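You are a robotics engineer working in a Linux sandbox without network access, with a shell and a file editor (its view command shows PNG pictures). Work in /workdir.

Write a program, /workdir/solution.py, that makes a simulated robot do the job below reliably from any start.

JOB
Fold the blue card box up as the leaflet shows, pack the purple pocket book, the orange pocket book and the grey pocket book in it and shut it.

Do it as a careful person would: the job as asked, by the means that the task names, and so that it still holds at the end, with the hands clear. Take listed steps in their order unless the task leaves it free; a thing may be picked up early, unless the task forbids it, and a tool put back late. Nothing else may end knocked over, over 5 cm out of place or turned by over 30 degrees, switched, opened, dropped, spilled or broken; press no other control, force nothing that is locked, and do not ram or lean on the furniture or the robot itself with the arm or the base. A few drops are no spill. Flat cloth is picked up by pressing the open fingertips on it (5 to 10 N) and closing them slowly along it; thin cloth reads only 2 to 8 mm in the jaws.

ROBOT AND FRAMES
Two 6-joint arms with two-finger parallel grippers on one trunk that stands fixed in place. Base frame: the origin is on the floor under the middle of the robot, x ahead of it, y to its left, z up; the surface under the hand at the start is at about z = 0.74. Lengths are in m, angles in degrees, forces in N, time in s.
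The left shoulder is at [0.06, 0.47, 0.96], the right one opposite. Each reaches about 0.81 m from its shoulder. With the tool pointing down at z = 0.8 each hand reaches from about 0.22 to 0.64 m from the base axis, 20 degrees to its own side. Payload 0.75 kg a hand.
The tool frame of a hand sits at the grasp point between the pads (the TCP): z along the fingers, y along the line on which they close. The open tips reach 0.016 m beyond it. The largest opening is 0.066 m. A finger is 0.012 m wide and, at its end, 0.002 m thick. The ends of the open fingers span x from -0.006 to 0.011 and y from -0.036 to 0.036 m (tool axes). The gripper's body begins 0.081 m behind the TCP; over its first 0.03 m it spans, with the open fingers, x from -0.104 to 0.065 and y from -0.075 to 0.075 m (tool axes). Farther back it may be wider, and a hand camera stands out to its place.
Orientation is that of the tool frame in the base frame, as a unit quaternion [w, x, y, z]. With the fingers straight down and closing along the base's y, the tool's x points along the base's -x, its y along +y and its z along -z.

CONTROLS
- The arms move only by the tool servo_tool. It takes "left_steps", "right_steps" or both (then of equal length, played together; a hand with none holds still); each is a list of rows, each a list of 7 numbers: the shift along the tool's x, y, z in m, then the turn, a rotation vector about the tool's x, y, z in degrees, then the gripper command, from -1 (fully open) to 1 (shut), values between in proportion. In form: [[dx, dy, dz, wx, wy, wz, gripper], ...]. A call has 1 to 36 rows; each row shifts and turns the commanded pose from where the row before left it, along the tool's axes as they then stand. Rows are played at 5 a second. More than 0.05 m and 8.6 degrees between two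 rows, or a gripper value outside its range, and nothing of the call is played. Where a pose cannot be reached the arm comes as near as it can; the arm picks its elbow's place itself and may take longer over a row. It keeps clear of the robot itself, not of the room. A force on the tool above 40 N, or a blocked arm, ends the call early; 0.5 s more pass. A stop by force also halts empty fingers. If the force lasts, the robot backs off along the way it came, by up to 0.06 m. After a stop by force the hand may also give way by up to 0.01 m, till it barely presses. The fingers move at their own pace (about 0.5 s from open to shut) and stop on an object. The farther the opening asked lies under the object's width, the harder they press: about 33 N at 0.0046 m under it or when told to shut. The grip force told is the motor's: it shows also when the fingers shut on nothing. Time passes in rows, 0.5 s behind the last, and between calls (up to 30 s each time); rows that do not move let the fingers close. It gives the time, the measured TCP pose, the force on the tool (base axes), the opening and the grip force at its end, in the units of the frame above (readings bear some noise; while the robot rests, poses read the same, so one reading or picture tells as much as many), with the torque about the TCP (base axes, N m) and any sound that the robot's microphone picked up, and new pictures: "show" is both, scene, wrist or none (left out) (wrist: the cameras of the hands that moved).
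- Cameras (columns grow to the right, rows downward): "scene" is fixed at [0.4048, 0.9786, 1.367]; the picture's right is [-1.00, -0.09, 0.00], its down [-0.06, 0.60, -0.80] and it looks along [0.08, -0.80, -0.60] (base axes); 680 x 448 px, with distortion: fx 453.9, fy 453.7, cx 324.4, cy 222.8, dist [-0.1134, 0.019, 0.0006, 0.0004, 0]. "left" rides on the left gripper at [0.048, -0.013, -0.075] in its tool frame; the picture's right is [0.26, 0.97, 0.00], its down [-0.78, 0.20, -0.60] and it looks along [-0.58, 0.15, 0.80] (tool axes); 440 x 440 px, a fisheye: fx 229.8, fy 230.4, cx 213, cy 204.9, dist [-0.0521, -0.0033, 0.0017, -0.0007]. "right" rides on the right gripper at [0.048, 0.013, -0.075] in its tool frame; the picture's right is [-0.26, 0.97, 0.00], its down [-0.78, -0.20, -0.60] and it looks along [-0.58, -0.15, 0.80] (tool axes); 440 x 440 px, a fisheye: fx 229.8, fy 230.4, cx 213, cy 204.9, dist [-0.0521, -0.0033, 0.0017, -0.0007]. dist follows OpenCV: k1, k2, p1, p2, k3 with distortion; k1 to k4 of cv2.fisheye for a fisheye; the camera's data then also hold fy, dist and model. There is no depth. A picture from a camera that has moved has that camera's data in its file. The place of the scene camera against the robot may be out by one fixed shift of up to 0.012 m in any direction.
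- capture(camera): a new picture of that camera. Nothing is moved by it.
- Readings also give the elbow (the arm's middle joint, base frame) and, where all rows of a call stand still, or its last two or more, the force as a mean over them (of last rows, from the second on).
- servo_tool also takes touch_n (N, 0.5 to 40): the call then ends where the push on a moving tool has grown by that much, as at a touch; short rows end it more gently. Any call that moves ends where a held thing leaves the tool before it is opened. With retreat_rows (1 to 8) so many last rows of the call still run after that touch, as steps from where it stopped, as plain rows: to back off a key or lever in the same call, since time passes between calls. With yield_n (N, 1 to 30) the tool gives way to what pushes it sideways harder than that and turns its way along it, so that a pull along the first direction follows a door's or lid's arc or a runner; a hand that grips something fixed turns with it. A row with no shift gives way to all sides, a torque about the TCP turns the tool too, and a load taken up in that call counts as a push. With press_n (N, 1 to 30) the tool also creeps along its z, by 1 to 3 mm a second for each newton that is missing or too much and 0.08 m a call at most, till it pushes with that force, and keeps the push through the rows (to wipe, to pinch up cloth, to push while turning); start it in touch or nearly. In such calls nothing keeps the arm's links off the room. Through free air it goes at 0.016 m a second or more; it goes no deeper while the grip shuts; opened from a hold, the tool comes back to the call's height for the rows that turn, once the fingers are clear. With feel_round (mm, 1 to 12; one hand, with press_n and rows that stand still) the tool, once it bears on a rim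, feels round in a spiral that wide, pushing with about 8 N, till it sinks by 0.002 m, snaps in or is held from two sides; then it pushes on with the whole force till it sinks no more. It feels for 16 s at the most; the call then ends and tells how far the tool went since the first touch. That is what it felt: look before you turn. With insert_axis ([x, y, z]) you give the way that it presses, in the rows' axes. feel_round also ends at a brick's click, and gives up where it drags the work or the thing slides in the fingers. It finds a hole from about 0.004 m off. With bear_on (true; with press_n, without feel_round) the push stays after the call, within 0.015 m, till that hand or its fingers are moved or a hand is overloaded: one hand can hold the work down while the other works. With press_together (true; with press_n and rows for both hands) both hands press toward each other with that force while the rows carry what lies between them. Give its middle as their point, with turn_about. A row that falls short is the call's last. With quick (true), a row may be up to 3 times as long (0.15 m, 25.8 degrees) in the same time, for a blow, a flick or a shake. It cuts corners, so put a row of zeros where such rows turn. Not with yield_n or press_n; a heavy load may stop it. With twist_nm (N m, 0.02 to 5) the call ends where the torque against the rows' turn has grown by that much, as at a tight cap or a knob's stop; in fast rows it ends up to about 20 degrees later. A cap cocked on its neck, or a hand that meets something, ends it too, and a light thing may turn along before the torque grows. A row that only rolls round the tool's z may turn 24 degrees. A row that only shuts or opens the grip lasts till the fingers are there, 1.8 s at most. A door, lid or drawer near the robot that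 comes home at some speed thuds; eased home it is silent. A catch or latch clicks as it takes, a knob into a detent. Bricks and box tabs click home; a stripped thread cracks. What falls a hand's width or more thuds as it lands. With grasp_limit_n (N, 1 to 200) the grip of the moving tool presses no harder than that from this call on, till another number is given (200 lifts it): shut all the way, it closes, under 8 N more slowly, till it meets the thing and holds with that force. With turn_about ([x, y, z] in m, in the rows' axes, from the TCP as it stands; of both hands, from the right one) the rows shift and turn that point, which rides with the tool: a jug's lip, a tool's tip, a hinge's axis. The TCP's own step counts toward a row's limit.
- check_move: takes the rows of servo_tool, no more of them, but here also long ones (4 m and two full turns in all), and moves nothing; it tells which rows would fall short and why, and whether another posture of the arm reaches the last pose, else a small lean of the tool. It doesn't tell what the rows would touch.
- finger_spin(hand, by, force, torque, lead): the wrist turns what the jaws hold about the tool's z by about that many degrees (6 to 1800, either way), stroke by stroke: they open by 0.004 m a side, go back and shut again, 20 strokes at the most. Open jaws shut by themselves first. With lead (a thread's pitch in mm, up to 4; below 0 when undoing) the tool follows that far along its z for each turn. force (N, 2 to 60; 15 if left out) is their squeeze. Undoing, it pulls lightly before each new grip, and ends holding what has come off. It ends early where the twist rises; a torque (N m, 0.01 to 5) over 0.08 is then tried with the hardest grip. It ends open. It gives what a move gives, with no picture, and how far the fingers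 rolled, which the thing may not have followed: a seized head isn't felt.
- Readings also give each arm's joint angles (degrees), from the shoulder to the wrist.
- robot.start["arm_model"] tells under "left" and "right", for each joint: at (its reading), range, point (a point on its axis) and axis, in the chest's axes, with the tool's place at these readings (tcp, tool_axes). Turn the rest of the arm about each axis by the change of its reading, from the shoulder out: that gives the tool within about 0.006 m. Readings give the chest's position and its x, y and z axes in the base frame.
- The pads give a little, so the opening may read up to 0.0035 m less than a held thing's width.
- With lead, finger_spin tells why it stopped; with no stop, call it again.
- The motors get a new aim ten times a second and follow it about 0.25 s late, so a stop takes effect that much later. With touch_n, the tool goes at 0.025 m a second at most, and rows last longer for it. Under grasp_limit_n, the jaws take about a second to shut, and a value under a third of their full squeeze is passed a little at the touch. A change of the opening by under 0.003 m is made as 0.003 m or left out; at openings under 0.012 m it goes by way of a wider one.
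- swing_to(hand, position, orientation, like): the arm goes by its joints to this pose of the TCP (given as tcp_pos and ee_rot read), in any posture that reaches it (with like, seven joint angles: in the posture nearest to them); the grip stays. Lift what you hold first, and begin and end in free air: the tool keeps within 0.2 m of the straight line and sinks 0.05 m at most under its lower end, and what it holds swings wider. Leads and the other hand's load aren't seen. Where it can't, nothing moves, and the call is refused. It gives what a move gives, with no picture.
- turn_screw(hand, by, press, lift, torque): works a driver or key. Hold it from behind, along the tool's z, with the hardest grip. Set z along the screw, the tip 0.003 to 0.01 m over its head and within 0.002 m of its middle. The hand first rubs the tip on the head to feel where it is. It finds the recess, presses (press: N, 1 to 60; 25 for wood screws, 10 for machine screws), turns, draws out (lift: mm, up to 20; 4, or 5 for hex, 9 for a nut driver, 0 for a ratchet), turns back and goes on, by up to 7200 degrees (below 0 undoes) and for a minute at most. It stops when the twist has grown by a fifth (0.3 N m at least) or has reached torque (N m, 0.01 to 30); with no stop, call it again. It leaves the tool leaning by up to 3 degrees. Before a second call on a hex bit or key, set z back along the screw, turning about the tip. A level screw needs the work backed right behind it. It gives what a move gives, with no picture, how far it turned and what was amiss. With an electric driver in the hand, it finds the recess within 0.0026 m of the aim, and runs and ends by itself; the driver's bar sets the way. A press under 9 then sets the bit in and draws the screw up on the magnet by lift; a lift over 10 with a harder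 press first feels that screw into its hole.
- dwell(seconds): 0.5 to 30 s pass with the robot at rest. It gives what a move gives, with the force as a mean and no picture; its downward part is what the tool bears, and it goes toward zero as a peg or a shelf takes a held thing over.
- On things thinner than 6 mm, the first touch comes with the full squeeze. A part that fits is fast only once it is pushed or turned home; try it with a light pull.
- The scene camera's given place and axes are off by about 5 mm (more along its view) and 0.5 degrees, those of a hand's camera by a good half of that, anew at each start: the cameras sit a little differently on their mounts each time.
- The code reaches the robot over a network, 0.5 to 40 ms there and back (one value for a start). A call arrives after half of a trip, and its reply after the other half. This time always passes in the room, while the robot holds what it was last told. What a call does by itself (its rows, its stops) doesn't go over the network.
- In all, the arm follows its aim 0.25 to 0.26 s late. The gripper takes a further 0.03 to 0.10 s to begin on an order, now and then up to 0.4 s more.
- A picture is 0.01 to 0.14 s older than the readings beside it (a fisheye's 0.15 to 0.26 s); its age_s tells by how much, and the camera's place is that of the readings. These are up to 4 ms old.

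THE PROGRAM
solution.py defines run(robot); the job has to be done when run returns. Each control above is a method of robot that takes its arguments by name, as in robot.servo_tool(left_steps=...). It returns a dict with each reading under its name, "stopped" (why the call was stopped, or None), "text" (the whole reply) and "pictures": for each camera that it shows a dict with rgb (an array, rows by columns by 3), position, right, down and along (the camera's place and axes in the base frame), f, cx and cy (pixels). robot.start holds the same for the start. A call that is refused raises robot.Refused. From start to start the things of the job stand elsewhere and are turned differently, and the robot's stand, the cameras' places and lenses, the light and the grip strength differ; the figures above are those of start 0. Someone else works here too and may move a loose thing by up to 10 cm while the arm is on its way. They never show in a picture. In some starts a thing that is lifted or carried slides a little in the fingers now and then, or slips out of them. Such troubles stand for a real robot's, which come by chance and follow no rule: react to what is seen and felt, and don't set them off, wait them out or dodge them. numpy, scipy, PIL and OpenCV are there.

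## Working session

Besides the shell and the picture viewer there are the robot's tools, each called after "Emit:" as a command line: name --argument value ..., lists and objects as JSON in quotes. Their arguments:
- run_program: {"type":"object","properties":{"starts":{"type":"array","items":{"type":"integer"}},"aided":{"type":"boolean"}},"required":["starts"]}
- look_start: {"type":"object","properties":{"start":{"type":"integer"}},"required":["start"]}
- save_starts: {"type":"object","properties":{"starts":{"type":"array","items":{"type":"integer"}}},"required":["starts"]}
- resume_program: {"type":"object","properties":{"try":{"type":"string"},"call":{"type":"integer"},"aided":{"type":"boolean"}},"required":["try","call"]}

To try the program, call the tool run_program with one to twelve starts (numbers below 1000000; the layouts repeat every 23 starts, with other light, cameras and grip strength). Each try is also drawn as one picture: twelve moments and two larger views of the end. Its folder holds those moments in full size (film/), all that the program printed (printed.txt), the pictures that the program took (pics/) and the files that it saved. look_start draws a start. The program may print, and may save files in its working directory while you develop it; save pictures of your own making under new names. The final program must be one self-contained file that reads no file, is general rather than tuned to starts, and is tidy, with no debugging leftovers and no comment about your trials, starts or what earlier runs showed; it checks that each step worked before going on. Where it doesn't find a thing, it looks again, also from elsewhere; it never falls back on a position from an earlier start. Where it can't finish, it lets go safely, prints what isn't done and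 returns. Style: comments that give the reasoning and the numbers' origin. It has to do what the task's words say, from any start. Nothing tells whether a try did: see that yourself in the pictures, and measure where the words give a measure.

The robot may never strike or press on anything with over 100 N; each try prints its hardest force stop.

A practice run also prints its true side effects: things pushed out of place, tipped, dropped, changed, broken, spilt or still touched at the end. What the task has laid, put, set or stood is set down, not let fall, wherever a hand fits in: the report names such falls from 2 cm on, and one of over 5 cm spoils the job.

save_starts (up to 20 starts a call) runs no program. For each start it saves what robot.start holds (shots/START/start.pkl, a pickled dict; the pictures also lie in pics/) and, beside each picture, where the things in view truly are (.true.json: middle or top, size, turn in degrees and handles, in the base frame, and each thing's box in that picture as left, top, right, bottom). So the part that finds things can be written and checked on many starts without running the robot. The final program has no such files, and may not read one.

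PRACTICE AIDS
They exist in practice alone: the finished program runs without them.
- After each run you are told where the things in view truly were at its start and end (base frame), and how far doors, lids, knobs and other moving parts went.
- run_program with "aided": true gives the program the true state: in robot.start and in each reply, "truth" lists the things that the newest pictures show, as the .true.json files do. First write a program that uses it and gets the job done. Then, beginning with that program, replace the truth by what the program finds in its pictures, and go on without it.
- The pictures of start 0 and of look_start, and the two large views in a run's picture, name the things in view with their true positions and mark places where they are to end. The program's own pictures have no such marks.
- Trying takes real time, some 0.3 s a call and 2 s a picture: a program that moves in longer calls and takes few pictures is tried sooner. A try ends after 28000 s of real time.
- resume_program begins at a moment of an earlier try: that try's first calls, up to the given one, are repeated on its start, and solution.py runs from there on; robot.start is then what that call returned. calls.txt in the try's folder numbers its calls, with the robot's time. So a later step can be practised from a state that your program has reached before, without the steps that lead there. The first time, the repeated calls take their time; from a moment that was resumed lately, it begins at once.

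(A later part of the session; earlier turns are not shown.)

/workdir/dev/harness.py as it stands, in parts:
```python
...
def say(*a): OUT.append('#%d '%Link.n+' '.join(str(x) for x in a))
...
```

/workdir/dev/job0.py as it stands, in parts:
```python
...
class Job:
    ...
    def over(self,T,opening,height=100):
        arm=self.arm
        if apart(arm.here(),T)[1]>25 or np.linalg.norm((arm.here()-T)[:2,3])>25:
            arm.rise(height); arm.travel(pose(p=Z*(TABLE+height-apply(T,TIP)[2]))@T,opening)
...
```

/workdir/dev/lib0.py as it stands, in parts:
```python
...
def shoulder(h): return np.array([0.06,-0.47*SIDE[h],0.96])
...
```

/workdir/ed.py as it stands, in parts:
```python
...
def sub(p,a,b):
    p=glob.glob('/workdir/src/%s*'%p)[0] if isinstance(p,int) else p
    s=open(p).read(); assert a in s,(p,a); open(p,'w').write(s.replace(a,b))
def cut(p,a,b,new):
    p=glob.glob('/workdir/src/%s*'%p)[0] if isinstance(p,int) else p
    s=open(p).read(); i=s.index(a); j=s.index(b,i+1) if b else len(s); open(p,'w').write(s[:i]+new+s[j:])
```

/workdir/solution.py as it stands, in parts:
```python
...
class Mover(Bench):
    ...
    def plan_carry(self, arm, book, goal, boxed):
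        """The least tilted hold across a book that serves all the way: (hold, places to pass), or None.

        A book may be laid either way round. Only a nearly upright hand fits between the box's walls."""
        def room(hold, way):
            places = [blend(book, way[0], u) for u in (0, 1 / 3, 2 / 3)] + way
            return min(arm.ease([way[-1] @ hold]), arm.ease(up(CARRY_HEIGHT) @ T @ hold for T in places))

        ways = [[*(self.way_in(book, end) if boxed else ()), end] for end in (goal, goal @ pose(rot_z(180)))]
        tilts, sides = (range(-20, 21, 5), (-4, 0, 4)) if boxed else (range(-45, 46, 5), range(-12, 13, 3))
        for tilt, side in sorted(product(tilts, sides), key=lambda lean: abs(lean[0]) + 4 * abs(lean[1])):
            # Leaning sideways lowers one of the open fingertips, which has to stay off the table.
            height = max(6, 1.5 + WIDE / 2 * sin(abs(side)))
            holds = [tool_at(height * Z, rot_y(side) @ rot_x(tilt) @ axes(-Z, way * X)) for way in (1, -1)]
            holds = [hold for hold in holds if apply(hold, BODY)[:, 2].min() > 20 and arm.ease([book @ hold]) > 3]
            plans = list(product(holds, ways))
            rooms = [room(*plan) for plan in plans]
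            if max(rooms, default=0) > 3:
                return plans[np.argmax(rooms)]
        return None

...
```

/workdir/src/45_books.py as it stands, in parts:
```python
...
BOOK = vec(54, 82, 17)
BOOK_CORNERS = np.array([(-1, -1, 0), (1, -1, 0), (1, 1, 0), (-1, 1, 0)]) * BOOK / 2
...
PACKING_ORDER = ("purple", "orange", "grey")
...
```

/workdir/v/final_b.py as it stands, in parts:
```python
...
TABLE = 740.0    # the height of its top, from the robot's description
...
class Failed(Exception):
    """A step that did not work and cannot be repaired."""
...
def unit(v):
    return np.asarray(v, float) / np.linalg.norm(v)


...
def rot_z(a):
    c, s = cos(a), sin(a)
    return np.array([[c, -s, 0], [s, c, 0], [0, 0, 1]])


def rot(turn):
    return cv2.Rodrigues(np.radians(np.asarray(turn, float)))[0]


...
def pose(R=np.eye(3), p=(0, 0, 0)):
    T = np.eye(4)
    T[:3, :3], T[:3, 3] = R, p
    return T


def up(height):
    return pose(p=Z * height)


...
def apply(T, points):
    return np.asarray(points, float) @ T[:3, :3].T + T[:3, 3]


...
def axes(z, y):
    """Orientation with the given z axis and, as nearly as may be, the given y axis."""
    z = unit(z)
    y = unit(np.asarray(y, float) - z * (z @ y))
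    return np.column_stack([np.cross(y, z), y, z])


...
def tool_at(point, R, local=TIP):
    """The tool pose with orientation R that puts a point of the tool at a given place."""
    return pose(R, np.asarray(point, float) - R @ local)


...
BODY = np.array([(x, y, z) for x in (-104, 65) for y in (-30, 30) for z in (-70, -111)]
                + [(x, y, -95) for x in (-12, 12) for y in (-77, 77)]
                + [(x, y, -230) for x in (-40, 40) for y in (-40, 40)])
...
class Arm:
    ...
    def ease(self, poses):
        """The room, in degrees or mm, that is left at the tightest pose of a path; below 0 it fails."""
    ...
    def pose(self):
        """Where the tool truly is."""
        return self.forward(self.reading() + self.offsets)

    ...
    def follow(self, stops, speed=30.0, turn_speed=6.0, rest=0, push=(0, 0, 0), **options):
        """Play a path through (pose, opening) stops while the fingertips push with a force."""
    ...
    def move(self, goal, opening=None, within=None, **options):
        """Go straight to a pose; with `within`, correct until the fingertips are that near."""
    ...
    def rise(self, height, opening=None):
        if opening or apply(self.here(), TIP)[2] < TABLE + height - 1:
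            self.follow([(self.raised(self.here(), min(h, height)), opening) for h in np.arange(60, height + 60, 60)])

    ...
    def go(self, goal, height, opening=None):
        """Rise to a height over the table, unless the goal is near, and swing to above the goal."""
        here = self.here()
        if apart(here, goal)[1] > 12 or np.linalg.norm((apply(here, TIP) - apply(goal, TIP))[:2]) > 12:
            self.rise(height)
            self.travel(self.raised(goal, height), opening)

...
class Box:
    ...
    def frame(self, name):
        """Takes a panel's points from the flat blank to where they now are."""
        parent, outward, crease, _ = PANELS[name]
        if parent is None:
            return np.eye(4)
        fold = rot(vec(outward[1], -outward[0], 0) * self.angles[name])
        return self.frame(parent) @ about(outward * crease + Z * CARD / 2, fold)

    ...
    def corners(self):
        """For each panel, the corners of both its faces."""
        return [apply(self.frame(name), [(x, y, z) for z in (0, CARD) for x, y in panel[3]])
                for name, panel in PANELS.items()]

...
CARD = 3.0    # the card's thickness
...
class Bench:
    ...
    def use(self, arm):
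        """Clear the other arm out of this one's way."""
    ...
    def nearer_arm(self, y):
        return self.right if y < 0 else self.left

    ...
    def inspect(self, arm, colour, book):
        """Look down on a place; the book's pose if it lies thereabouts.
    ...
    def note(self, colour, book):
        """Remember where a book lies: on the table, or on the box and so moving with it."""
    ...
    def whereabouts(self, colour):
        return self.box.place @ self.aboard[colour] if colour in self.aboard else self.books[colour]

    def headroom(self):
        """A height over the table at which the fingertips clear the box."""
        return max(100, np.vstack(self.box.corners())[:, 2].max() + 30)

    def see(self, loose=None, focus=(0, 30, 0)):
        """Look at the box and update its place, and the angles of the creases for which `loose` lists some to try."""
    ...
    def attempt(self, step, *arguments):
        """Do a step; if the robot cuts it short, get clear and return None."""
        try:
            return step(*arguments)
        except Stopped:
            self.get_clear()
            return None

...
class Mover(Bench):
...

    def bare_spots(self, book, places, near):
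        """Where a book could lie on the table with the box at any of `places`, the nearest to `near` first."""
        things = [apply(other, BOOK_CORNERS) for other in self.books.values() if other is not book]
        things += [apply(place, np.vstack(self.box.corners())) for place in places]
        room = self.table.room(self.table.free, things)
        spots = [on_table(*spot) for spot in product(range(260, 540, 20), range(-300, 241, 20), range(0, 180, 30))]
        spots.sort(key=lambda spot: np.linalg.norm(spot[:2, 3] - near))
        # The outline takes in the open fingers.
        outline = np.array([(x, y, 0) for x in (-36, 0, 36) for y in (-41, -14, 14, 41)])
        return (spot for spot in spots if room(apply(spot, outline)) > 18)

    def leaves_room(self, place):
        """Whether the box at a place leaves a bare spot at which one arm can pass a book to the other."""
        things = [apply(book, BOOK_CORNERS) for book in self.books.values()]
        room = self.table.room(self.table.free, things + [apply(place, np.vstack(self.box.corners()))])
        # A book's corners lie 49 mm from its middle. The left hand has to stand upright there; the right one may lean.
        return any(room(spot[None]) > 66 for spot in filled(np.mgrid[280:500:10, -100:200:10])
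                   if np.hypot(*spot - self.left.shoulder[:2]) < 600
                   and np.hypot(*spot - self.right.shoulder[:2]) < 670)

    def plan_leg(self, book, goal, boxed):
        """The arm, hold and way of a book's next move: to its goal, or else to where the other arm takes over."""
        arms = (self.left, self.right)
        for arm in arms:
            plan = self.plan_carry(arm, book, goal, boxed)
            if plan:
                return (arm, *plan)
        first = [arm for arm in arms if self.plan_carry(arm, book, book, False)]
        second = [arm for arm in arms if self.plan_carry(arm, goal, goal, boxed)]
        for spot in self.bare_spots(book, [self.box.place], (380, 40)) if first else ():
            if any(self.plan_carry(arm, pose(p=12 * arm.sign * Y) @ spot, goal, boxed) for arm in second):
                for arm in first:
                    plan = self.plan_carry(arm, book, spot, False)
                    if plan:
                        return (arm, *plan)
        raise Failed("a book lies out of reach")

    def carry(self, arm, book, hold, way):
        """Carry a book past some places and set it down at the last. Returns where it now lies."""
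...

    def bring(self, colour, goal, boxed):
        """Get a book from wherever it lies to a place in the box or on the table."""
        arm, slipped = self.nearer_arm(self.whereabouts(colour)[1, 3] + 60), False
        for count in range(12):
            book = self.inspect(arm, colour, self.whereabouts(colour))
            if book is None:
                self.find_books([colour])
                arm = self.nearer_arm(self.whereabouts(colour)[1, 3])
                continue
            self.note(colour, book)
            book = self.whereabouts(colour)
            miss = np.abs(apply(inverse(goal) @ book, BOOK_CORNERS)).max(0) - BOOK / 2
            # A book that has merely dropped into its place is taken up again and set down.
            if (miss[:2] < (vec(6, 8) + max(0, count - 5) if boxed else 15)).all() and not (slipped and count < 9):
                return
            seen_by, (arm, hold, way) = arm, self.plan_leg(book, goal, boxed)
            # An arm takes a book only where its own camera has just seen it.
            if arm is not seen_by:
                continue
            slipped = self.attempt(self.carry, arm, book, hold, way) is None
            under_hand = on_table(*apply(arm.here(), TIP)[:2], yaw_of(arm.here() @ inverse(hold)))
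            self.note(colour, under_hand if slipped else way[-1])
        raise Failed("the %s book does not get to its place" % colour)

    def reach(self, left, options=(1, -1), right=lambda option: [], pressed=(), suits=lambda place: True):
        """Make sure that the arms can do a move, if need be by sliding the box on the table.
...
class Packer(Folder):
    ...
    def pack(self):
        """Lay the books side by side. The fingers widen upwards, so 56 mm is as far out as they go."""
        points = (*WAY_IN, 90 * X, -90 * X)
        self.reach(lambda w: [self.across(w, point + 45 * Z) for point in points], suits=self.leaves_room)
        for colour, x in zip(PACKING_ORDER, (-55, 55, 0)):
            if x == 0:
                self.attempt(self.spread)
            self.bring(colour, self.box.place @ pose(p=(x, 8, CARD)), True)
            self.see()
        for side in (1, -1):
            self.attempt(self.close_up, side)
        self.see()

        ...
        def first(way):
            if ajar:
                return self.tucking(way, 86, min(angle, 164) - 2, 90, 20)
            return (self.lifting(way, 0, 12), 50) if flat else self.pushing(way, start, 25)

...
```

View /workdir/v/a.png

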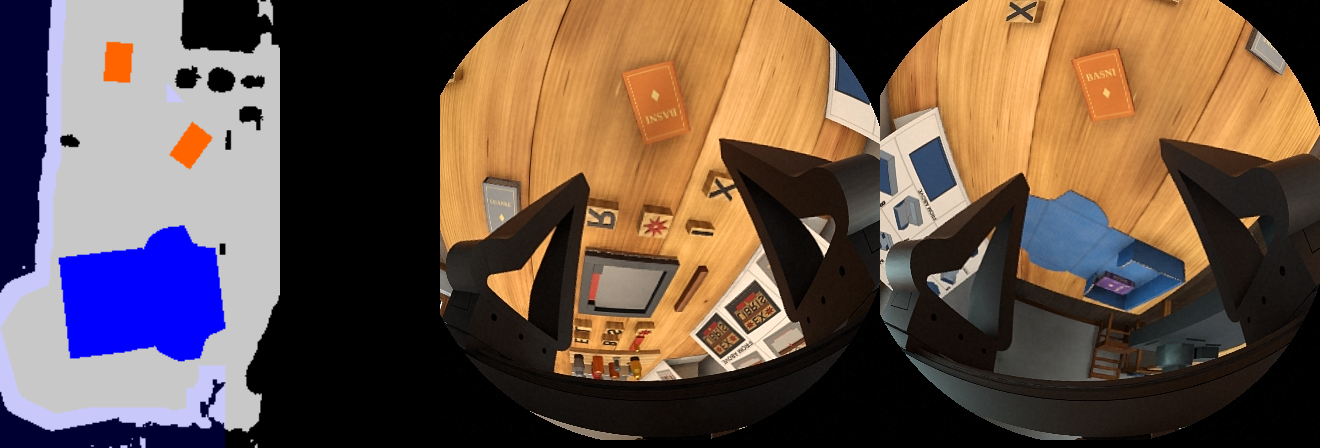

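```bash
cd /workdir && grep -h " carry " runs/0[789]*/out.txt | sed 's/.*carry \([a-z]*\) gap \([0-9.]*\).*tilt/\1 /' | tr -d '[]' | awk '{a=$2<0?-$2:$2; b=$3<0?-$3:$3; print $1, a+0, b+0}' | sort | uniq -c; sed -n 143,160p runs/097_start83/out.txt | cut -c1-120; sed -n 1,292p src/20_arm.py
```

```text
    109 left 0 0
      8 left 0 10
     10 left 0 15
      6 left 0 20
      9 left 0 25
      8 left 0 30
      3 left 0 35
      2 left 0 40
     18 left 0 5
      1 left 11 25
      1 left 2 35
      2 left 3 15
      1 left 3 20
      1 left 4 10
      6 left 4 20
      1 left 5 25
      1 left 6 15
      3 left 7 35
      1 left 7 40
      3 left 8 20
      1 left 8 30
      1 left 9 0
      1 left 9 10
     27 right 0 0
      1 right 0 15
      2 right 0 20
      3 right 0 25
      1 right 0 30
     23 right 0 5
      2 right 12 0
      1 right 12 10
      1 right 2 45
      4 right 3 0
      1 right 6 0
      2 right 6 10
      1 right 6 20
      1 right 9 0
#675 slide [330.6 178.7] -47
#687 see 0.99 192 err [2.8 6.3] 0.4 ls-2 rs-2 wt-3 iw+4 LS=91.6 RS=91.6 LFE=89.6 RFE=89.6 LBE=87.2 RBE=87.4 FW=89.4 WT=9
#692 purple 1.01 [ 340. -159.] err [4. 2.] -1
#699 carry right gap 53.3 h 40 1 tilt [0. 0.]
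#712 purple 0.98 [380.   4.] err [4. 2.] 0
#717 purple 1.00 [382.   4.] err [6. 2.] 2
#722 carry left gap 53.2 h 68 4 tilt [0. 0.]
#733 purple 0.95 [297. 224.] err [5. 1.] 0
#736 see 0.99 134 err [2.9 5.2] 0.4 rs-2 wt-3 iw+4 LS=90.7 RS=91.6 LFE=89.6 RFE=89.6 LBE=87.2 RBE=87.4 FW=89.4 WT=92.9 I
#741 orange 0.75 [570. -88.] err [6. 3.] 0
#749 carry right gap 54.8 h 40 1 tilt [12.  0.]
#761 orange 0.77 [400.  21.] err [3. 1.] 0
#766 orange 0.75 [403.  22.] err [6. 2.] 0
#769 carry left gap 0.0 h 40 4 tilt [0. 0.]
#769 the book is not in the jaws
#774 orange 0.27 [433.  10.] err [-18. -12.] 0
#777 orange 0.60 [458.  25.] err [7. 3.] 2
#780 orange 0.77 [457.  25.] err [6. 3.] 0
# ------------------------------------------------------------------------------------------ arms

# Link lengths and joint ranges as robot.start["arm_model"] gives them. The upper arm is cranked.
UPPER_ARM, CRANK, FOREARM, HAND = 305.85, 11.227, 300.0, 199.7
JOINT_MIN = vec(-175, -104, 2, -175, -105, -175)
JOINT_MAX = vec(175, 70, 178, 175, 126, 175)
STRETCHED = 604.2    # from shoulder to wrist with the elbow bent by 20 degrees
WIDE, NARROW = 66.0, 12.5    # the largest opening, and the least to which the jaws go directly
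# The middle of a fingertip's end in the tool frame, and the corner of it that the camera sees,
# which lies 1.8 mm outside the gripping face.
TIP = vec(2.3, 0, 16.5)
TIP_CORNER = vec(7.4, 1.8, 17.0)
# Friction makes each joint rest some way behind its command, at the shoulder the more so under load.
# The joints also sag under the arm's weight and give way to a push at the fingertips. These figures
# (degrees, and degrees per N m) are the measured differences between commands and readings.
PLAY = vec(0.12, 0.05, 0.38, 0.2, 0.26, 0.2)
PLAY_PER_LOAD = vec(0, 0.09, 0, 0, 0, 0)
SAG_PER_LOAD = vec(0, 0.1, 0.1, 0.3, 0.3, 0)
GIVE = vec(0.5, 0.22, 0.25, 0.6, 0.6, 0)

DOWN = axes(-Z, Y)


def tool_at(point, R, local=TIP):
    """The tool pose with orientation R that puts a point of the tool at a given place."""
    return pose(R, np.asarray(point, float) - R @ local)


def finger(side, opening, margin=0):
    """Points round a finger, in the tool frame. It grows wider and thicker towards the hand."""
    return np.array([(TIP[0] + x * (7 + 22 * u + margin), side * (opening / 2 + y), TIP[2] + margin - 97 * u)
                     for u in np.linspace(0, 1, 5) for x in (-1, 1) for y in (-margin, 3 + 39 * u + margin)])


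def filled(grid):
    return grid.reshape(len(grid), -1).T


# The gripper's body with its camera, the rail on which the fingers run, and the wrist, from the
# robot's description: first their corners, then points all through them.
BODY = np.array([(x, y, z) for x in (-104, 65) for y in (-30, 30) for z in (-70, -111)]
                + [(x, y, -95) for x in (-12, 12) for y in (-77, 77)]
                + [(x, y, -230) for x in (-40, 40) for y in (-40, 40)])
HAND_POINTS = np.vstack([finger(-1, WIDE), finger(1, WIDE), BODY])
HAND_SOLID = np.vstack([finger(-1, 0), finger(1, 0),
                        filled(np.mgrid[-104:66:13, -24:25:12, -111:-69:13.6]),
                        filled(np.mgrid[-12:13:12, -77:78:11, -111:-94:16]),
                        filled(np.mgrid[-40:41:20, -40:41:20, -270:-110:20])])
# The robot's own stand reaches this far forward and this high.
STAND_FRONT, STAND_TOP = 180.0, 845.0


def hands_apart(A, B):
    """The room between two hands."""
    return cdist(apply(A, HAND_SOLID), apply(B, HAND_SOLID)).min()


class Arm:
    """One arm: its kinematics, the errors of its readings, and moves that allow for friction."""

    def __init__(self, link, name):
        self.link, self.name = link, name
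        self.sign = 1 if name == "right" else -1
        self.shoulder = vec(60, -470 * self.sign, 960)
        self.offsets = np.zeros(6)      # true joint angles minus their readings
        self.bias = np.zeros((2, 6))    # lag not yet in the model, moving down and moving up
        self.opening = link.reply[name + "_opening"] * 1000
        self.take_stock()
        picture = link.robot.start["pictures"][name]
        self.given_mount = inverse(self.forward(self.reading())) @ Camera(picture).pose
        self.mount = self.given_mount

    def take_stock(self):
        """Reckon the robot's command, on which all rows build. At the start and after a stop, it is
        the pose from which the arm has just settled."""
        self.aim = self.reading()                  # the joint readings that the last row was to bring
        self.heading = vec(0, 0.4, 0.4, 0, 0, 0)   # the way each joint last moved
        self.checks = 0                            # how often this reckoning has been checked since
        self.command = self.aim - self.lag(self.aim)
        self.sent = self.forward(self.command)

    def chain(self, q):
        """The tool's pose, the elbow, the wrist and the six joint axes."""
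        turret = rot_z(self.sign * q[0])
        elbow = self.shoulder + UPPER_ARM * (turret @ rot_y(q[1] + CRANK))[:, 2]
        forearm = turret @ rot_y(q[1] + q[2])
        wrist = elbow + FOREARM * forearm[:, 2]
        rolled = forearm @ rot_z(self.sign * q[3])
        R = rolled @ rot_y(q[4]) @ rot_z(self.sign * q[5])
        joint_axes = np.array([self.sign * Z, turret[:, 1], turret[:, 1],
                               self.sign * forearm[:, 2], rolled[:, 1], self.sign * R[:, 2]])
        return pose(R, wrist + HAND * R[:, 2]), elbow, wrist, joint_axes

    def forward(self, q):
        return self.chain(q)[0]

    def joints(self, T, near=None):
        """Joint angles for a tool pose, elbow up; None if it is too far away."""
        w = T[:3, 3] - HAND * T[:3, 2] - self.shoulder
        d = np.linalg.norm(w)
        if not 20 < d < UPPER_ARM + FOREARM - 0.1:
            return None
        yaw, slope = atan2(w[1], w[0]), atan2(np.hypot(w[0], w[1]), w[2])
        upper = slope - acos((UPPER_ARM**2 + d * d - FOREARM**2) / (2 * UPPER_ARM * d))
        fore = slope + acos((FOREARM**2 + d * d - UPPER_ARM**2) / (2 * FOREARM * d))
        M = (rot_z(yaw) @ rot_y(fore)).T @ T[:3, :3]
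        pitch = acos(M[2, 2])
        roll, spin = self.sign * atan2(M[1, 2], M[0, 2]), self.sign * atan2(M[2, 1], -M[2, 0])
        first = [self.sign * yaw, upper - CRANK, fore - upper + CRANK]
        options = [vec(*first, roll, pitch, spin), vec(*first, roll + 180, -pitch, spin + 180)]
        if near is None:
            return options[0]
        return min((near + wrap(q - near) for q in options), key=lambda q: np.abs(q - near).sum())

    def ease(self, poses):
        """The room, in degrees or mm, that is left at the tightest pose of a path; below 0 it fails."""
        room, q = np.inf, None
        for T in poses:
            q = self.joints(T, q)
            if q is None:
                return -100.0
            hand = apply(T, HAND_POINTS)
            stand = np.maximum(hand[:, 0] - STAND_FRONT, hand[:, 2] - STAND_TOP).min()
            # The elbow and the wrist also keep away from their stretched, singular postures.
            room = min(room, stand, *(q - JOINT_MIN), *(JOINT_MAX - q), q[2] - 20, q[4] - 12)
            if room < 0:
                break
        return room

    def reading(self):
        """The joint readings, sharpened with the TCP position, which is told more finely."""
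        reply = self.link.reply
        q = np.delete(np.array(reply[self.name + "_joint angles"], float), 2)
        T, elbow, wrist, joint_axes = self.chain(q)
        pivots = np.array([self.shoulder, self.shoulder, elbow, wrist, wrist, wrist])
        J = np.radians(np.cross(joint_axes, T[:3, 3] - pivots)).T
        miss = np.array(reply[self.name + "_tcp_pos"]) * 1000 - T[:3, 3]
        return q + np.linalg.solve(J.T @ J + 4 * np.eye(6), J.T @ miss)

    def pose(self):
        """Where the tool truly is."""
        return self.forward(self.reading() + self.offsets)

    def gap(self):
        return self.link.reply[self.name + "_opening"] * 1000

    def holds_book(self):
        """Only a book keeps jaws that were told to shut this far apart."""
        return self.opening == 0 and self.gap() > 45

    def holds_card(self):
        """Between the soft pads, one layer of the 3 mm card reads about 2 mm."""
        return 1 < self.gap() < 4

    def lag(self, q, push=(0, 0, 0)):
        """Reading minus command for joints that have come to rest while the fingertips push with a force."""
        T, elbow, wrist, joint_axes = self.chain(q)
        pivots = np.array([self.shoulder, self.shoulder, elbow, wrist, wrist, wrist])
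        contact = (joint_axes * np.cross(apply(T, TIP) - pivots, -vec(*push) / 1000)).sum(1)
        load = np.zeros(6)
        # Upper arm, forearm and hand: rough masses in kg, their centres, the joints that bear them.
        for mass, centre, n in ((0.8, 0.3 * self.shoulder + 0.7 * elbow, 2),
                                (0.75, 0.45 * elbow + 0.55 * wrist, 3),
                                (0.9, wrist + T[:3, :3] @ vec(-20, 0, 80), 6)):
            load[:n] += (joint_axes * np.cross(centre - pivots, -0.00981 * mass * Z)).sum(1)[:n]
        bias = self.bias[0] * (1 - self.heading) / 2 + self.bias[1] * (1 + self.heading) / 2
        friction = self.heading * (PLAY + PLAY_PER_LOAD * np.abs(load + contact))
        return SAG_PER_LOAD * load + GIVE * contact - friction + bias

    def commands(self, stops, speed, turn_speed, push):
        """Joint and grip commands that take the true tool through (pose, opening) stops.

        Speeds are per row."""
        here, steps = self.forward(self.aim + self.offsets), []
        for goal, opening in stops:
            self.opening = self.opening if opening is None else opening
            distance, angle = apart(here, goal)
            count = int(max(1, np.ceil(distance / speed - 0.01), np.ceil(angle / turn_speed - 0.01)))
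            for n in range(1, count + 1):
                q = self.joints(blend(here, goal, n / count), self.aim + self.offsets)
                if q is None:
                    raise Failed("a pose is out of the %s arm's reach" % self.name)
                change = q - self.offsets - self.aim
                # A joint that has next to nothing to do stays put, held by its friction.
                moves = np.abs(change) > 0.05
                self.heading = np.where(moves, np.sign(change), self.heading)
                self.aim = self.aim + change * moves
                steps.append((self.aim - self.lag(self.aim, push), self.grip()))
            here = goal
        return steps

    def grip(self):
        return float(np.clip(1 - 2 * self.opening / WIDE, -1, 1))

    def rows_to(self, command, grip):
        """The robot rounds each row to 0.1 mm and 0.01 degrees; unless that is tracked, the command drifts."""
        self.command, goal, rows = command, self.forward(command), []
        distance, angle = apart(self.sent, goal)
        # A row may go 50 mm and 8.6 degrees at most.
        for parts in np.arange(max(1, np.ceil(distance / 49), np.ceil(angle / 8.5)), 0, -1):
            step = inverse(self.sent) @ blend(self.sent, goal, 1 / parts)
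            shift, turn = step[:3, 3].round(1), turn_of(step[:3, :3]).round(2)
            self.sent = self.sent @ pose(rot(turn), shift)
            rows.append([float(v) for v in (*shift / 1000, *turn, grip)])
        return rows

    def follow(self, stops, speed=30.0, turn_speed=6.0, rest=0, push=(0, 0, 0), **options):
        """Play a path through (pose, opening) stops while the fingertips push with a force."""
        holding, steps = self.holds_book(), self.commands(stops, speed, turn_speed, push)
        steps += steps[-1:] * rest
        while steps:
            rows, done = [], []
            for count, step in enumerate(steps):
                # A call takes 36 rows, and a step may need up to three.
                if len(rows) > 33:
                    break
                rows += self.rows_to(*step)
                done += [count + 1] * (len(rows) - len(done))
            reply = self.link.call("servo_tool", **{self.name + "_steps": rows}, **options)
            stopped = reply["stopped"]
            if not stopped and "out of reach" in reply["text"]:
                self.take_stock()
                raise Stopped("the %s arm fell short of a pose" % self.name)
            if stopped:
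                planned = self.aim, self.heading
                self.take_stock()
                if "left the tool" not in stopped or holding:
                    raise Stopped("the %s arm was %s" % (self.name, stopped))
                # Card that slides off a finger also ends a call, which does no harm: the path goes on from that row.
                self.aim, self.heading = planned
                row = re.search(r"row (\d+)", stopped)
                done = done[:int(row.group(1))] if row else done
            steps = steps[done[-1]:]

    def learn_lag(self):
        """After moves through free air, the mean error belongs to the reckoned command and the rest to the lag."""
        q = self.reading()
        self.checks += 1
        self.command = self.command + (q - self.command - self.lag(q)) / self.checks
        self.sent = self.forward(self.command)
        left = np.clip(q - self.command - self.lag(q), -0.5, 0.5)
        for j, way in enumerate(self.heading):
            if way:
                self.bias[int(way > 0), j] += 0.6 * left[j]
                self.bias[int(way < 0), j] += 0.15 * left[j]
        self.aim = q

    def move(self, goal, opening=None, within=None, **options):
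        """Go straight to a pose; with `within`, correct until the fingertips are that near."""
        # The last stretch is slow, or the joints overshoot and stick anywhere within their play.
        here = self.forward(self.aim + self.offsets)
        distance, angle = apart(here, goal)
        share = 1 / max(distance / 3, angle / 0.7, 1)
        ease = [(blend(here, goal, 1 - n * share), opening) for n in (4, 1) if n * share < 1]
        self.follow(ease + [(goal, opening)], **options)
        self.learn_lag()
        for _ in range(4 if within else 0):
            if np.linalg.norm(apply(self.pose(), TIP) - apply(goal, TIP)) < within:
                break
            self.follow([(goal, None)])
            self.learn_lag()

    def here(self):
        """The pose that the last move was to bring."""
        return self.forward(self.aim + self.offsets)

    def raised(self, T, height):
        """A pose lifted until its fingertips are this far over the table, and drawn in if too far out."""
        T = up(max(0, TABLE + height - apply(T, TIP)[2])) @ T
        wrist = T[:3, 3] - HAND * T[:3, 2] - self.shoulder
        excess = np.hypot(*wrist[:2]) - np.sqrt(STRETCHED ** 2 - wrist[2] ** 2)
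        return pose(p=-max(0, excess) * unit(wrist * (1, 1, 0))) @ T

    def rise(self, height, opening=None):
        if opening or apply(self.here(), TIP)[2] < TABLE + height - 1:
            self.follow([(self.raised(self.here(), min(h, height)), opening) for h in np.arange(60, height + 60, 60)])

    def travel(self, goal, opening=None):
        """Swing to a pose joint by joint, the fingertips never below the lower end of the way."""
        here = self.here()
        start, end = self.aim + self.offsets, self.joints(goal)
        if end is None:
            raise Failed("a pose is out of the %s arm's reach" % self.name)
        floor = min(apply(here, TIP)[2], apply(goal, TIP)[2]) - TABLE
        stops = [here]
        for u in np.linspace(0, 1, 141):
            T = self.raised(self.forward(start + (end - start) * u), floor)
            distance, angle = apart(stops[-1], T)
            if distance > 35 or angle > 5.5:
                stops.append(T)
        self.follow([(T, opening) for T in stops[1:] + [goal]], speed=48, turn_speed=8.4)
```

```bash
cd /workdir && grep -n "BOOK\b\|BOOK_CORNERS =" src/45_books.py | head -5; cat > e2.py <<'E'
from ed import *
sub(65,'''    def bare_spots(self, book, places, near):
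        """Where a book could lie on the table with the box at any of `places`, the nearest to `near` first."""
        things = [apply(other, BOOK_CORNERS) for other in self.books.values() if other is not book]
        things += [apply(place, np.vstack(self.box.corners())) for place in places]
        room = self.table.room(self.table.free, things)
''','''    def room_for(self, book, places):
        """Table.room for a book, among the other books and with the box at any of `places`."""
        things = [apply(other, BOOK_CORNERS) for other in self.books.values() if other is not book]
        things += [apply(place, np.vstack(self.box.corners())) for place in places]
        return self.table.room(self.table.free, things)

    def bare_spots(self, book, places, near):
        """Where a book could lie on the table with the box at any of `places`, the nearest to `near` first."""
        room = self.room_for(book, places)
''')
sub(65,'''        things = [apply(book, BOOK_CORNERS) for book in self.books.values()]
        room = self.table.room(self.table.free, things + [apply(place, np.vstack(self.box.corners()))])
''','''        room = self.room_for(None, [place])
''')
sub(65,'''"""The arm, hold and way of a book's next move: to its goal, or else to where the other arm takes over."""''',
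'''"""The arm, hold and way of a book's next move: to its goal, or else to where the other arm takes over.

        None if there is no such move."""''')
sub(65,'''        raise Failed("a book lies out of reach")

''','''        return None

    def draw_in(self, book):
        """Press the fingertips on a book that is too far off to be gripped, and drag it towards the nearer shoulder."""
        arm, room = self.use(self.nearer_arm(book[1, 3])), self.room_for(book, [self.box.place])
        inward = unit((arm.shoulder - book[:3, 3]) * (1, 1, 0))
        pull = max((rot_z(turn) @ inward for turn in (0, 25, -25, 50, -50)),
                   key=lambda pull: min(room(apply(book, BOOK_CORNERS) + 30 * pull), 18))
        top, across, shift = apply(book, BOOK[2] * Z), np.cross(Z, inward), pose(p=30 * pull)
        presses = (tool_at(top, rot(across * lean) @ axes(-Z, way * across))
                   for lean in range(0, 61, 10) for way in (1, -1))
        T = next((T for T in presses
                  if arm.ease([up(30) @ T, shift @ T]) > 3 and apply(T, BODY)[:, 2].min() > TABLE + 40), None)
        if T is None or room(apply(shift @ book, BOOK_CORNERS)) < 0:
            raise Failed("a book lies out of reach")
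        say("draw", arm.name, np.round(T[:3, 2], 2), np.round(pull, 2))
        arm.go(up(6) @ T, self.headroom(), 30)
        arm.move(up(6) @ T, 30, speed=20, within=1.5)
        arm.follow([(T, None)], speed=2)
        # The pads grip it twice as well as the table does.
        arm.follow([(T, None), (shift @ T, None)], push=3 * pull - 8 * Z, speed=5)
        arm.rise(self.headroom())

''')
cut(65,'    def bring(self','            book = self.inspect(','''    def bring(self, colour, place, boxed):
        """Get a book from wherever it lies to a place on the table or, if `boxed`, to one in the box frame."""
        arm, slipped = self.nearer_arm(self.whereabouts(colour)[1, 3] + 60), False
        for count in range(16):
            goal = self.box.place @ place if boxed else place
''')
sub(65,'''            seen_by, (arm, hold, way) = arm, self.plan_leg(book, goal, boxed)
''','''            leg = self.plan_leg(book, goal, boxed)
            if not leg:
                self.attempt(self.draw_in, book)
                continue
            seen_by, (arm, hold, way) = arm, leg
''')
sub(65,'''            self.note(colour, under_hand if slipped else way[-1])
''','''            # The box may have been pushed aside meanwhile, and the book's place in it with it.
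            if boxed and len(way) > 1:
                self.see()
            self.note(colour, under_hand if slipped else way[-1])
''')
sub(75,'''        self.reach(lambda w: [self.across(w, point + 45 * Z) for point in points], suits=self.leaves_room)
        for colour, x in zip(PACKING_ORDER, (-55, 55, 0)):
''','''        for colour, x in zip(PACKING_ORDER, (-55, 55, 0)):
            self.reach(lambda w: [self.across(w, point + 45 * Z) for point in points], suits=self.leaves_room)
''')
sub(75,'''            self.bring(colour, self.box.place @ pose(p=(x, 8, CARD)), True)
            self.see()
''','''            self.bring(colour, pose(p=(x, 8, CARD)), True)
''')
E
PYTHONPATH=. python3 e2.py; cat dev/f2.py mk.py; cat mk_all.sh; sed -n 1,200p mock.py | head -90
```

```text
4:BOOK = vec(54, 82, 17)
5:BOOK_CORNERS = np.array([(-1, -1, 0), (1, -1, 0), (1, 1, 0), (-1, 1, 0)]) * BOOK / 2
47:        sides = np.array([side_score(yaw + 90 * n, BOOK[n % 2] / 2, BOOK[1 - n % 2]) for n in range(4)])
65:    top, low = frame @ up(BOOK[2]), -1.5 * vec(columns, rows)
def main(robot):
    J=revive(robot,Packer) if RESUME else Packer(robot); go=not RESUME; BENCH.append(J)
    for name,(_,f) in zip('found sides ears locked packed flap shut'.split(),STEPS):
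        if go:
            f(J); J.mark(name)
            if name==UNTIL: return
        go=go or name=={'front':'ears','rolled':'ears','left side':'found','right side':'found'}.get(FROM,FROM)
    J.get_clear(); J.left.park(); J.right.park()
import sys,glob,pickle,base64,zlib,os
# [UNTIL=x] mk.py experiment [run_dir checkpoint]
s=''.join(open(f).read() for f in sorted(glob.glob('src/*.py')))+open('dev/harness.py').read()+open('dev/hooks.py').read()
s+='UNTIL=%r\n'%os.environ.get('UNTIL')
if len(sys.argv)>2:
    d=glob.glob('runs/'+sys.argv[2]+'*')[0]
    if sys.argv[3].isdigit():
        e=[e for e in pickle.load(open(f'{d}/log.pkl','rb')) if e['n']==int(sys.argv[3])][0]
        S=dict(n=e['n'],arms={k:v['all'] for k,v in e['arms'].items()},extra=dict(**e['bench'],table=pickle.load(open(f'{d}/table.pkl','rb')))); sys.argv[3]=sys.argv[4]
    else: S=pickle.load(open(f'{d}/states.pkl','rb'))[sys.argv[3]]
    s+='FROM=%r\nRESUME=%r\n'%(sys.argv[3],base64.b64encode(zlib.compress(pickle.dumps(S)))); print('resume',d,'call',S['n'])
else: s+='RESUME=FROM=None\n'
open('solution.py','w').write(s+open(sys.argv[1]).read())
(timeout 560 python3 mock.py dev/f2.py 0 1 2 3 4 5 6 7 8 9 10 11 > v/m1.txt 2>&1 & timeout 560 python3 mock.py dev/f2.py 12 13 14 15 16 17 18 19 20 21 22 > v/m2.txt 2>&1; wait); cat v/m1.txt v/m2.txt | sed -E 's/(lef|rig) //g' > v/mock.txt
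# kinematic dry run: no physics, no pictures
exec(open('L.py').read())
import sys
exec(open('dev/hooks.py').read()); RESUME=FROM=UNTIL=None; exec(open(sys.argv[1]).read())
Arm.lag=lambda self,q,h=0: np.zeros(6)
class Mock:
    def __init__(s,i):
        s.start=dict(start(i)); s.i=i; s.t=0; s.warn=[]; s.calls=0; s.pics=0
    def servo_tool(s,**kw):
        s.calls+=1; r=dict(stopped=None,text='heard: click, click')
        for n in ('left','right'):
            if n+'_steps' not in kw: continue
            arm=s.link.arms[n]; q=arm.reading(); T=arm.forward(q); rows=kw[n+'_steps']; assert 0<len(rows)<=36; s.t+=len(rows)/5+.5
            for row in rows:
                T=T@pose(rot(row[3:6]),np.array(row[:3])*1000); q=arm.joints(T,q); hand=apply(T,HAND_POINTS)
                bad=[k for k,b in dict(limit=(q<JOINT_MIN).any() or (q>JOINT_MAX).any(),stand=np.maximum(hand[:,0]-172,hand[:,2]-838).min()<0,table=hand[40:,2].min()<745,sing=abs(q[4])<5,thing=s.hits(T,(1-row[6])*33)).items() if b]
                if bad:
                    w=n[0]+':'+bad[0]+'@'+'/'.join(f.name for f in traceback.extract_stack()[-9:-4] if f.name not in('<lambda>','attempt','main'))
                    if w not in s.warn: s.warn.append(w)
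            o=(1-rows[-1][6])*33; st=[f.name for f in traceback.extract_stack()]
            if kw.get('grasp_limit_n') in (7,9) or abs(o-56)<1e-3: o+=8
            if o<1: o=53 if 'carry' in st else 8.3 if 'roll' in st or 'slide' in st or 'seat_tabs' in st else 2
            r.update({n+'_grasp_force':0,n+'_joint angles':np.insert(q,2,0),n+'_tcp_pos':T[:3,3]/1000,n+'_opening':o/1000})
        return r
    def hits(s,T,o):
        p=apply(T,np.vstack([finger(-1,o),finger(1,o)])); p=p[p[:,2]<TABLE+27]
        if not len(p) or 'carry' in [f.name for f in traceback.extract_stack()]: return False
        return any((np.abs(apply(inverse(B),p)[:,:2])<BOOK[:2]/2+2).all(1).any() for B in s.J.books.values())
    def dwell(s,seconds): s.t+=seconds; return dict(text='',stopped=None)
def look(self): self.link.robot.pics+=1; self.link.robot.t+=1; return self
Arm.look=look
def find_things(self):
    r=self.link.robot; r.link=self.link; r.J=self; T=truth0(r.i); P=lambda t:on_table(*np.array(t['centre'][:2])*1000,t['yaw'])
    place=P(T['box']); self.box=Box(place); r.books={c:P(T[c+' pocket book']) for c in PACKING_ORDER}
    self.use(self.left).park()
    for a in (self.left,self.right): self.survey(self.use(a),place)
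    self.find_books(PACKING_ORDER)
    t=self.table=Table.__new__(Table); t.free=np.zeros((534,267),np.uint8); o=apply(place,np.c_[OUTLINE,0*OUTLINE[:,0]])
    t.paint(t.free,np.array([(x,y) for x in (min(215,o[:,0].min()),o[:,0].max()+40) for y in (-650,o[:,1].max())]),1,0)
    for k,v in T.items():
        if 'block' in k: t.paint(t.free,apply(P(v),BOOK_CORNERS*.6),0,5)
    t.lay_out(t.free,place,r.books.values())
STEPS=(("find",find_things),)+STEPS[1:]
find_cut_edge=lambda *a:88
match_blank=lambda c,*a:(1,None); fit_blank=lambda *a:(0,0,0)
match_box=lambda c,box,*a:(box,1+box.angles['lid']/1000); fit_box=lambda c,box,*a:(box,99)
def find_book(c,colour,frame,reach):
    B=c.link.robot.books[colour]; J=c.link.robot.J
    return (J.whereabouts(colour) if J.table else B),0.9
Bench.check_box=Bench.check_book=Bench.rep=lambda *a,**k:None
Bench.mark=lambda s,n:say(n)
for i in (list(map(int,sys.argv[2:])) or range(23)):
    r=Mock(i); OUT.clear(); t0=time.time(); err=''
    try: main(r)
    except Failed as e: err='FAILED '+str(e)+' '+'/'.join(f.name for f in traceback.extract_tb(sys.exc_info()[2])[2:])
    out=' '.join(w[1][:2]+w[2][0] if w[1]=='carry' else '>'+','.join(str(round(float(x))) for x in re.findall(r'-?[\d.]+',' '.join(w[2:]))) if w[1]=='slide' else w[1][:3] for w in map(str.split,OUT) if w[1] not in PACKING_ORDER+('SOUND',))
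    out=re.sub('fou |sid |inn |fro |rol |loc cal cal cal ','',out)
    print(i,'%ds c%d'%(r.t,time.time()-t0),out,*r.warn,err,flush=True)
```

```bash
cd /workdir && UNTIL=flap python3 mk.py dev/f2.py 097_start83 736 locked && sed -i 's/range(-12, 13, 3)/range(0, 1, 3)/' solution.py && grep -c "range(0, 1, 3)" solution.py
```

```text
resume runs/097_start83 call 736
1
```

Emit:
resume_program --try "097_start83" --call 736 --aided true

```text
start 83: the program ran to its end; ended at 1832 s after 350 calls; force stops 1, the hardest at 40 N; side effects: none; picture: runs/098_start83/film.png
truly, at the start (base frame, m): blue card box middle [0.425, 0.301, 0.741], turned 73.0 degrees; purple pocket book middle [0.338, 0.038, 0.748], turned 99.0 degrees; blue card box inside top [0.424, 0.301, 0.743], turned 73.0 degrees; orange pocket book middle [0.564, -0.091, 0.748], turned -144.0 degrees; grey pocket book middle [0.414, -0.266, 0.748], turned 4.0 degrees; blue card box front wall middle [0.51, 0.276, 0.741], turned to -0.0 degrees (shut 90.0, open 0.0); blue card box back wall middle [0.341, 0.326, 0.741], turned to -0.0 degrees (shut 90.0, open 0.0); blue card box wall top middle [0.536, 0.268, 0.741], turned to -0.0 degrees (shut 90.0, open 0.0); blue card box right side middle [0.462, 0.426, 0.741], turned to 0.0 degrees (shut 90.0, open 0.0); blue card box left side middle [0.388, 0.176, 0.741], turned to 0.0 degrees (shut 90.0, open 0.0); blue card box inner wall middle [0.562, 0.26, 0.741], turned to -0.0 degrees (shut 90.0, open 0.0); blue card box right back ear middle [0.378, 0.451, 0.741], turned to 0.0 degrees (shut 90.0, open 0.0); blue card box right front ear middle [0.549, 0.4, 0.741], turned to -0.0 degrees (shut 90.0, open 0.0);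 blue card box left back ear middle [0.304, 0.201, 0.741], turned to 0.0 degrees (shut 90.0, open 0.0); blue card box left front ear middle [0.474, 0.15, 0.741], turned to -0.0 degrees (shut 90.0, open 0.0); blue card box lid middle [0.261, 0.35, 0.741], turned to -0.0 degrees (shut 90.0, open 0.0)
truly, at the end (base frame, m): blue card box middle [0.286, 0.173, 0.741], turned -59.0 degrees; purple pocket book middle [0.262, 0.229, 0.751], turned -58.0 degrees; blue card box inside top [0.288, 0.174, 0.743], turned -59.0 degrees; orange pocket book middle [0.324, 0.126, 0.751], turned 122.0 degrees; grey pocket book middle [0.291, 0.182, 0.751], turned -59.0 degrees; blue card box lid flap middle [0.493, 0.297, 0.758], turned to 57.7 degrees (shut 90.0, open 0.0); blue card box lid middle [0.433, 0.261, 0.741], turned to -0.0 degrees (shut 90.0, open 0.0); blue card box right lid wing middle [0.487, 0.176, 0.759], turned to 94.5 degrees (shut 90.0, open 0.0); blue card box left lid wing middle [0.384, 0.35, 0.759], turned to 91.7 degrees (shut 90.0, open 0.0); blue card box back wall middle [0.362, 0.219, 0.741], turned to 0.0 degrees (shut 90.0, open 0.0); blue card box right back ear middle [0.38, 0.137, 0.765], turned to 87.4 degrees (shut 90.0, open 0.0); blue card box left back ear middle [0.299, 0.273, 0.765], turned to 87.2 degrees (shut 90.0, open 0.0); blue card box right side middle [0.341, 0.082, 0.766], turned to 89.9 degrees (shut 90.0, open 0.0); blue card box left side middle [0.232, 0.264, 0.766], turned to 90.7 degrees (shut 90.0, open 0.0); blue card box wall top middle [0.234, 0.142, 0.789], turned to 93.2 degrees (shut 90.0, open 0.0); blue card box inner wall middle [0.237, 0.144, 0.766], turned to 86.0 degrees (shut 90.0, open 0.0)
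truly, parts that move: blue card box front wall turns from 90 (shut) to 0 (open) degrees: -0 at the start, -0.1 to 90.5 on the way, 89.4 at the end; blue card box back wall turns from 90 (shut) to 0 (open) degrees: -0 at the start, -0.7 to 2.4 on the way, 0 at the end; blue card box wall top turns from 90 (shut) to 0 (open) degrees: -0 at the start, -0 to 140.6 on the way, 93.2 at the end; blue card box right side turns from 90 (shut) to 0 (open) degrees: 0 at the start, 0 to 157.9 on the way, 89.9 at the end; blue card box left side turns from 90 (shut) to 0 (open) degrees: 0 at the start, 0 to 158.9 on the way, 90.7 at the end; blue card box inner wall turns from 90 (shut) to 0 (open) degrees: -0 at the start, -1.3 to 109.2 on the way, 86 at the end; blue card box right back ear turns from 90 (shut) to 0 (open) degrees: 0 at the start, -68.8 to 151.8 on the way, 87.4 at the end; blue card box right front ear turns from 90 (shut) to 0 (open) degrees: -0 at the start, -68.9 to 151.3 on the way, 89.6 at the end
```

```bash
cd /workdir && sed 's/ [LR]S=.*IW=[0-9.]*//; s/ tips.*open/ open/' runs/098_start83/out.txt | grep -v " over \| met " | cut -c1-150
```

```text
#739 purple 0.95 [296. 224.] err [4. 1.] 0
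#744 orange 0.77 [570. -88.] err [6. 3.] 0
#744 draw right [ 0.27  0.2  -0.94] [-0.8 -0.6  0. ]
#756 orange 0.57 [ 542. -110.] err [6. 2.] 2
#756 draw right [ 0.14  0.1  -0.98] [-0.8 -0.6  0. ]
#768 orange 0.77 [ 514. -130.] err [5. 2.] 0
#774 carry right gap 53.3 h 40 1 tilt [0. 0.]
#787 orange 0.73 [379.  -1.] err [5. 2.] 0
#792 orange 0.88 [382.  -1.] err [8. 2.] 0
#796 carry left gap 0.0 h 40 4 tilt [0. 0.]
#796 the book is not in the jaws
#802 see 0.99 190 err [3.2 6.4] 0.3 rs-2 wt-3 iw+4 | box [0.323, 0.178, 0.742] -47 tilt 0
#805 orange 0.90 [416.   3.] err [7. 2.] 1
#813 carry left gap 53.2 h 40 4 tilt [0. 0.]
#823 see 0.97 177 err [3.  6.7] 0.6 wt-3 iw+4 | box [0.324, 0.176, 0.741] -47 tilt 0
#826 orange 0.91 [375. 144.] err [7. 1.] 0
#838 grey 1.02 [ 420. -264.] err [6. 2.] 0
#845 carry right gap 53.2 h 40 1 tilt [0. 0.]
#856 grey 1.01 [380.  -2.] err [5. 3.] 0
#861 grey 1.02 [382.  -3.] err [7. 2.] 0
#866 carry left gap 53.2 h 40 4 tilt [0. 0.]
#877 see 0.97 134 err [2.9 5.3] 0.6 wt-3 iw+4 | box [0.324, 0.176, 0.741] -47 tilt 0
#880 grey 0.85 [336. 185.] err [7. 1.] 1
#896 see 0.97 175 err [3.5 6.9] 0.6 wt-3 iw+4 | box [0.324, 0.176, 0.741] -47 tilt 0
#896 checkpoint packed
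#920 left lid wing -0.8 o=64.0 O=60.6 open 54.1 0.1 F [11.  3. 18.] RW=0.6 | box [0.33, 0.171, 0.742] -50 tilt 0
#921 left lid wing top 45 d=24 O=51.4 open 38.8 0.0 F [11.  3. 14.] RW=0.6 | box [0.329, 0.171, 0.742] -49 tilt 0
#928 see 0.99 118 err [1.8 6.4] 0.4 wt-3 iw+4 | box [0.33, 0.171, 0.741] -50 tilt 0
#941 left lid wing -2.9 o=61.0 O=58.0 open 53.6 0.3 F [13.  5. 22.] RW=0.6 | box [0.334, 0.166, 0.742] -51 tilt 0
#942 left lid wing top 45 d=21 O=50.2 open 39.0 0.1 F [11.  4. 15.] RW=0.6 | box [0.334, 0.166, 0.742] -50 tilt 0
#949 see 0.99 119 err [1.4 6.6] 0.4 wt-3 iw+4 | box [0.335, 0.165, 0.741] -51 tilt 0
#966 left lid wing -2.0 o=64.2 O=60.7 open 60.2 5.4 F [14.  4. 24.] LW=36.8 RW=0.6 | box [0.339, 0.162, 0.742] -53 tilt 0
#967 left lid wing top 45 d=24 O=51.5 open 41.0 0.0 F [-2. -1.  5.] LW=30.1 RW=0.6 | box [0.339, 0.162, 0.742] -53 tilt 0
#974 see 0.99 121 err [1.2 6.8] 0.6 wt-3 iw+4 LW=30.1 | box [0.34, 0.161, 0.741] -53 tilt 0
#981 left lid wing top 45 d=26 O=26.1 open 27.4 0.0 F [15.  5. 22.] LW=119 RW=0.6 | box [0.34, 0.161, 0.742] -53 tilt 0
#982 closed g=155 end=12.5 open 10.2 0.0 F [16.  5. 24.] LW=156.4 RW=0.6 | box [0.341, 0.161, 0.742] -53 tilt 0
#990 see 0.99 151 err [2.2 7.1] 0.4 wt-3 iw+4 LW=91.7 RW=0.6 | box [0.342, 0.16, 0.741] -53 tilt 0
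#990 slide [283.74 170.77] -60
#1004 see 0.96 125 err [2.2 5.5] 0.6 wt-3 iw+4 | box [0.285, 0.169, 0.741] -61 tilt 0
#1021 right lid wing -2.0 o=65.6 O=61.9 open 61.4 8.4 F [18.  9. 16.] LW=91.7 RW=38.9 | box [0.283, 0.173, 0.742] -58 tilt 0
#1022 right lid wing top 45 d=26 O=52.0 open 50.0 6.7 F [ 9.  4. 17.] LW=91.7 RW=76.7 | box [0.283, 0.173, 0.742] -58 tilt 0
#1030 see 0.98 126 err [1.6 6.4] 0.5 wt-3 iw+4 LW=91.7 RW=41.7 | box [0.287, 0.173, 0.741] -59 tilt 0
#1037 right lid wing top 45 d=30 O=19.1 open 31.2 0.0 F [ 7.  3. 19.] LW=91.7 RW=118.8 | box [0.285, 0.174, 0.742] -59 tilt 0
#1038 closed g=156 end=12.5 open 10.7 0.1 F [11.  3. 15.] LW=91.7 RW=160.1 | box [0.285, 0.174, 0.742] -59 tilt 0
#1046 see 0.99 159 err [1.6 6.8] 0.5 wt-3 iw+4 LW=91.7 RW=94.6 | box [0.287, 0.174, 0.741] -59 tilt 0
#1061 lid flap -2.6 o=61.2 O=58.0 open 57.6 2.7 F [ 16. -12.  14.] FL=36 LW=91.7 RW=94.6 | box [0.284, 0.173, 0.742] -59 tilt 0
#1062 lid flap top 45 d=22 O=49.7 open 48.2 6.5 F [11. -7. 15.] FL=69.1 LW=91.7 RW=94.6 | box [0.284, 0.173, 0.742] -59 tilt 0
#1070 see 0.95 131 err [1.5 6.7] 0.5 wt-3 LS=90.7 RS=89.9 LBE=87.2 RBE=87.4 WT=93.1 FL=28.7 LW=91.7 RW=94.5 | box [0.286, 0.173, 0.741] -59 tilt 0
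#1078 lid flap top 37 d=26 O=38.0 open 35.5 0.1 F [ 8. -8. 14.] FL=100.4 LW=91.7 RW=94.5 | box [0.285, 0.173, 0.741] -59 tilt 0
#1086 see 0.96 162 err [1.5 6.3] 0.4 wt-3 iw+4 fl-2 FL=57.7 LW=91.7 RW=94.5 | box [0.286, 0.173, 0.741] -59 tilt 0
#1086 checkpoint flap
```

```bash
cd /workdir && sh mk_all.sh; wc -l v/mock.txt; grep -c FAILED v/mock.txt; grep "FAILED\|Error\|@" v/mock.txt | sed -E 's/^([0-9]+) .* ([lr]:.*|FAILED.*)/\1 \2/' | cut -c1-200; python3 fin.py && cp solution.py v/final_c.py && cp -r src v/src_ctx15 && md5sum solution.py
```

```text
23 v/mock.txt
0
2265 lines; (120, 0) (130, 0) (140, 0) (150, 0)
1399e80f588e9b132a7c66a75169a4b8  solution.py
```

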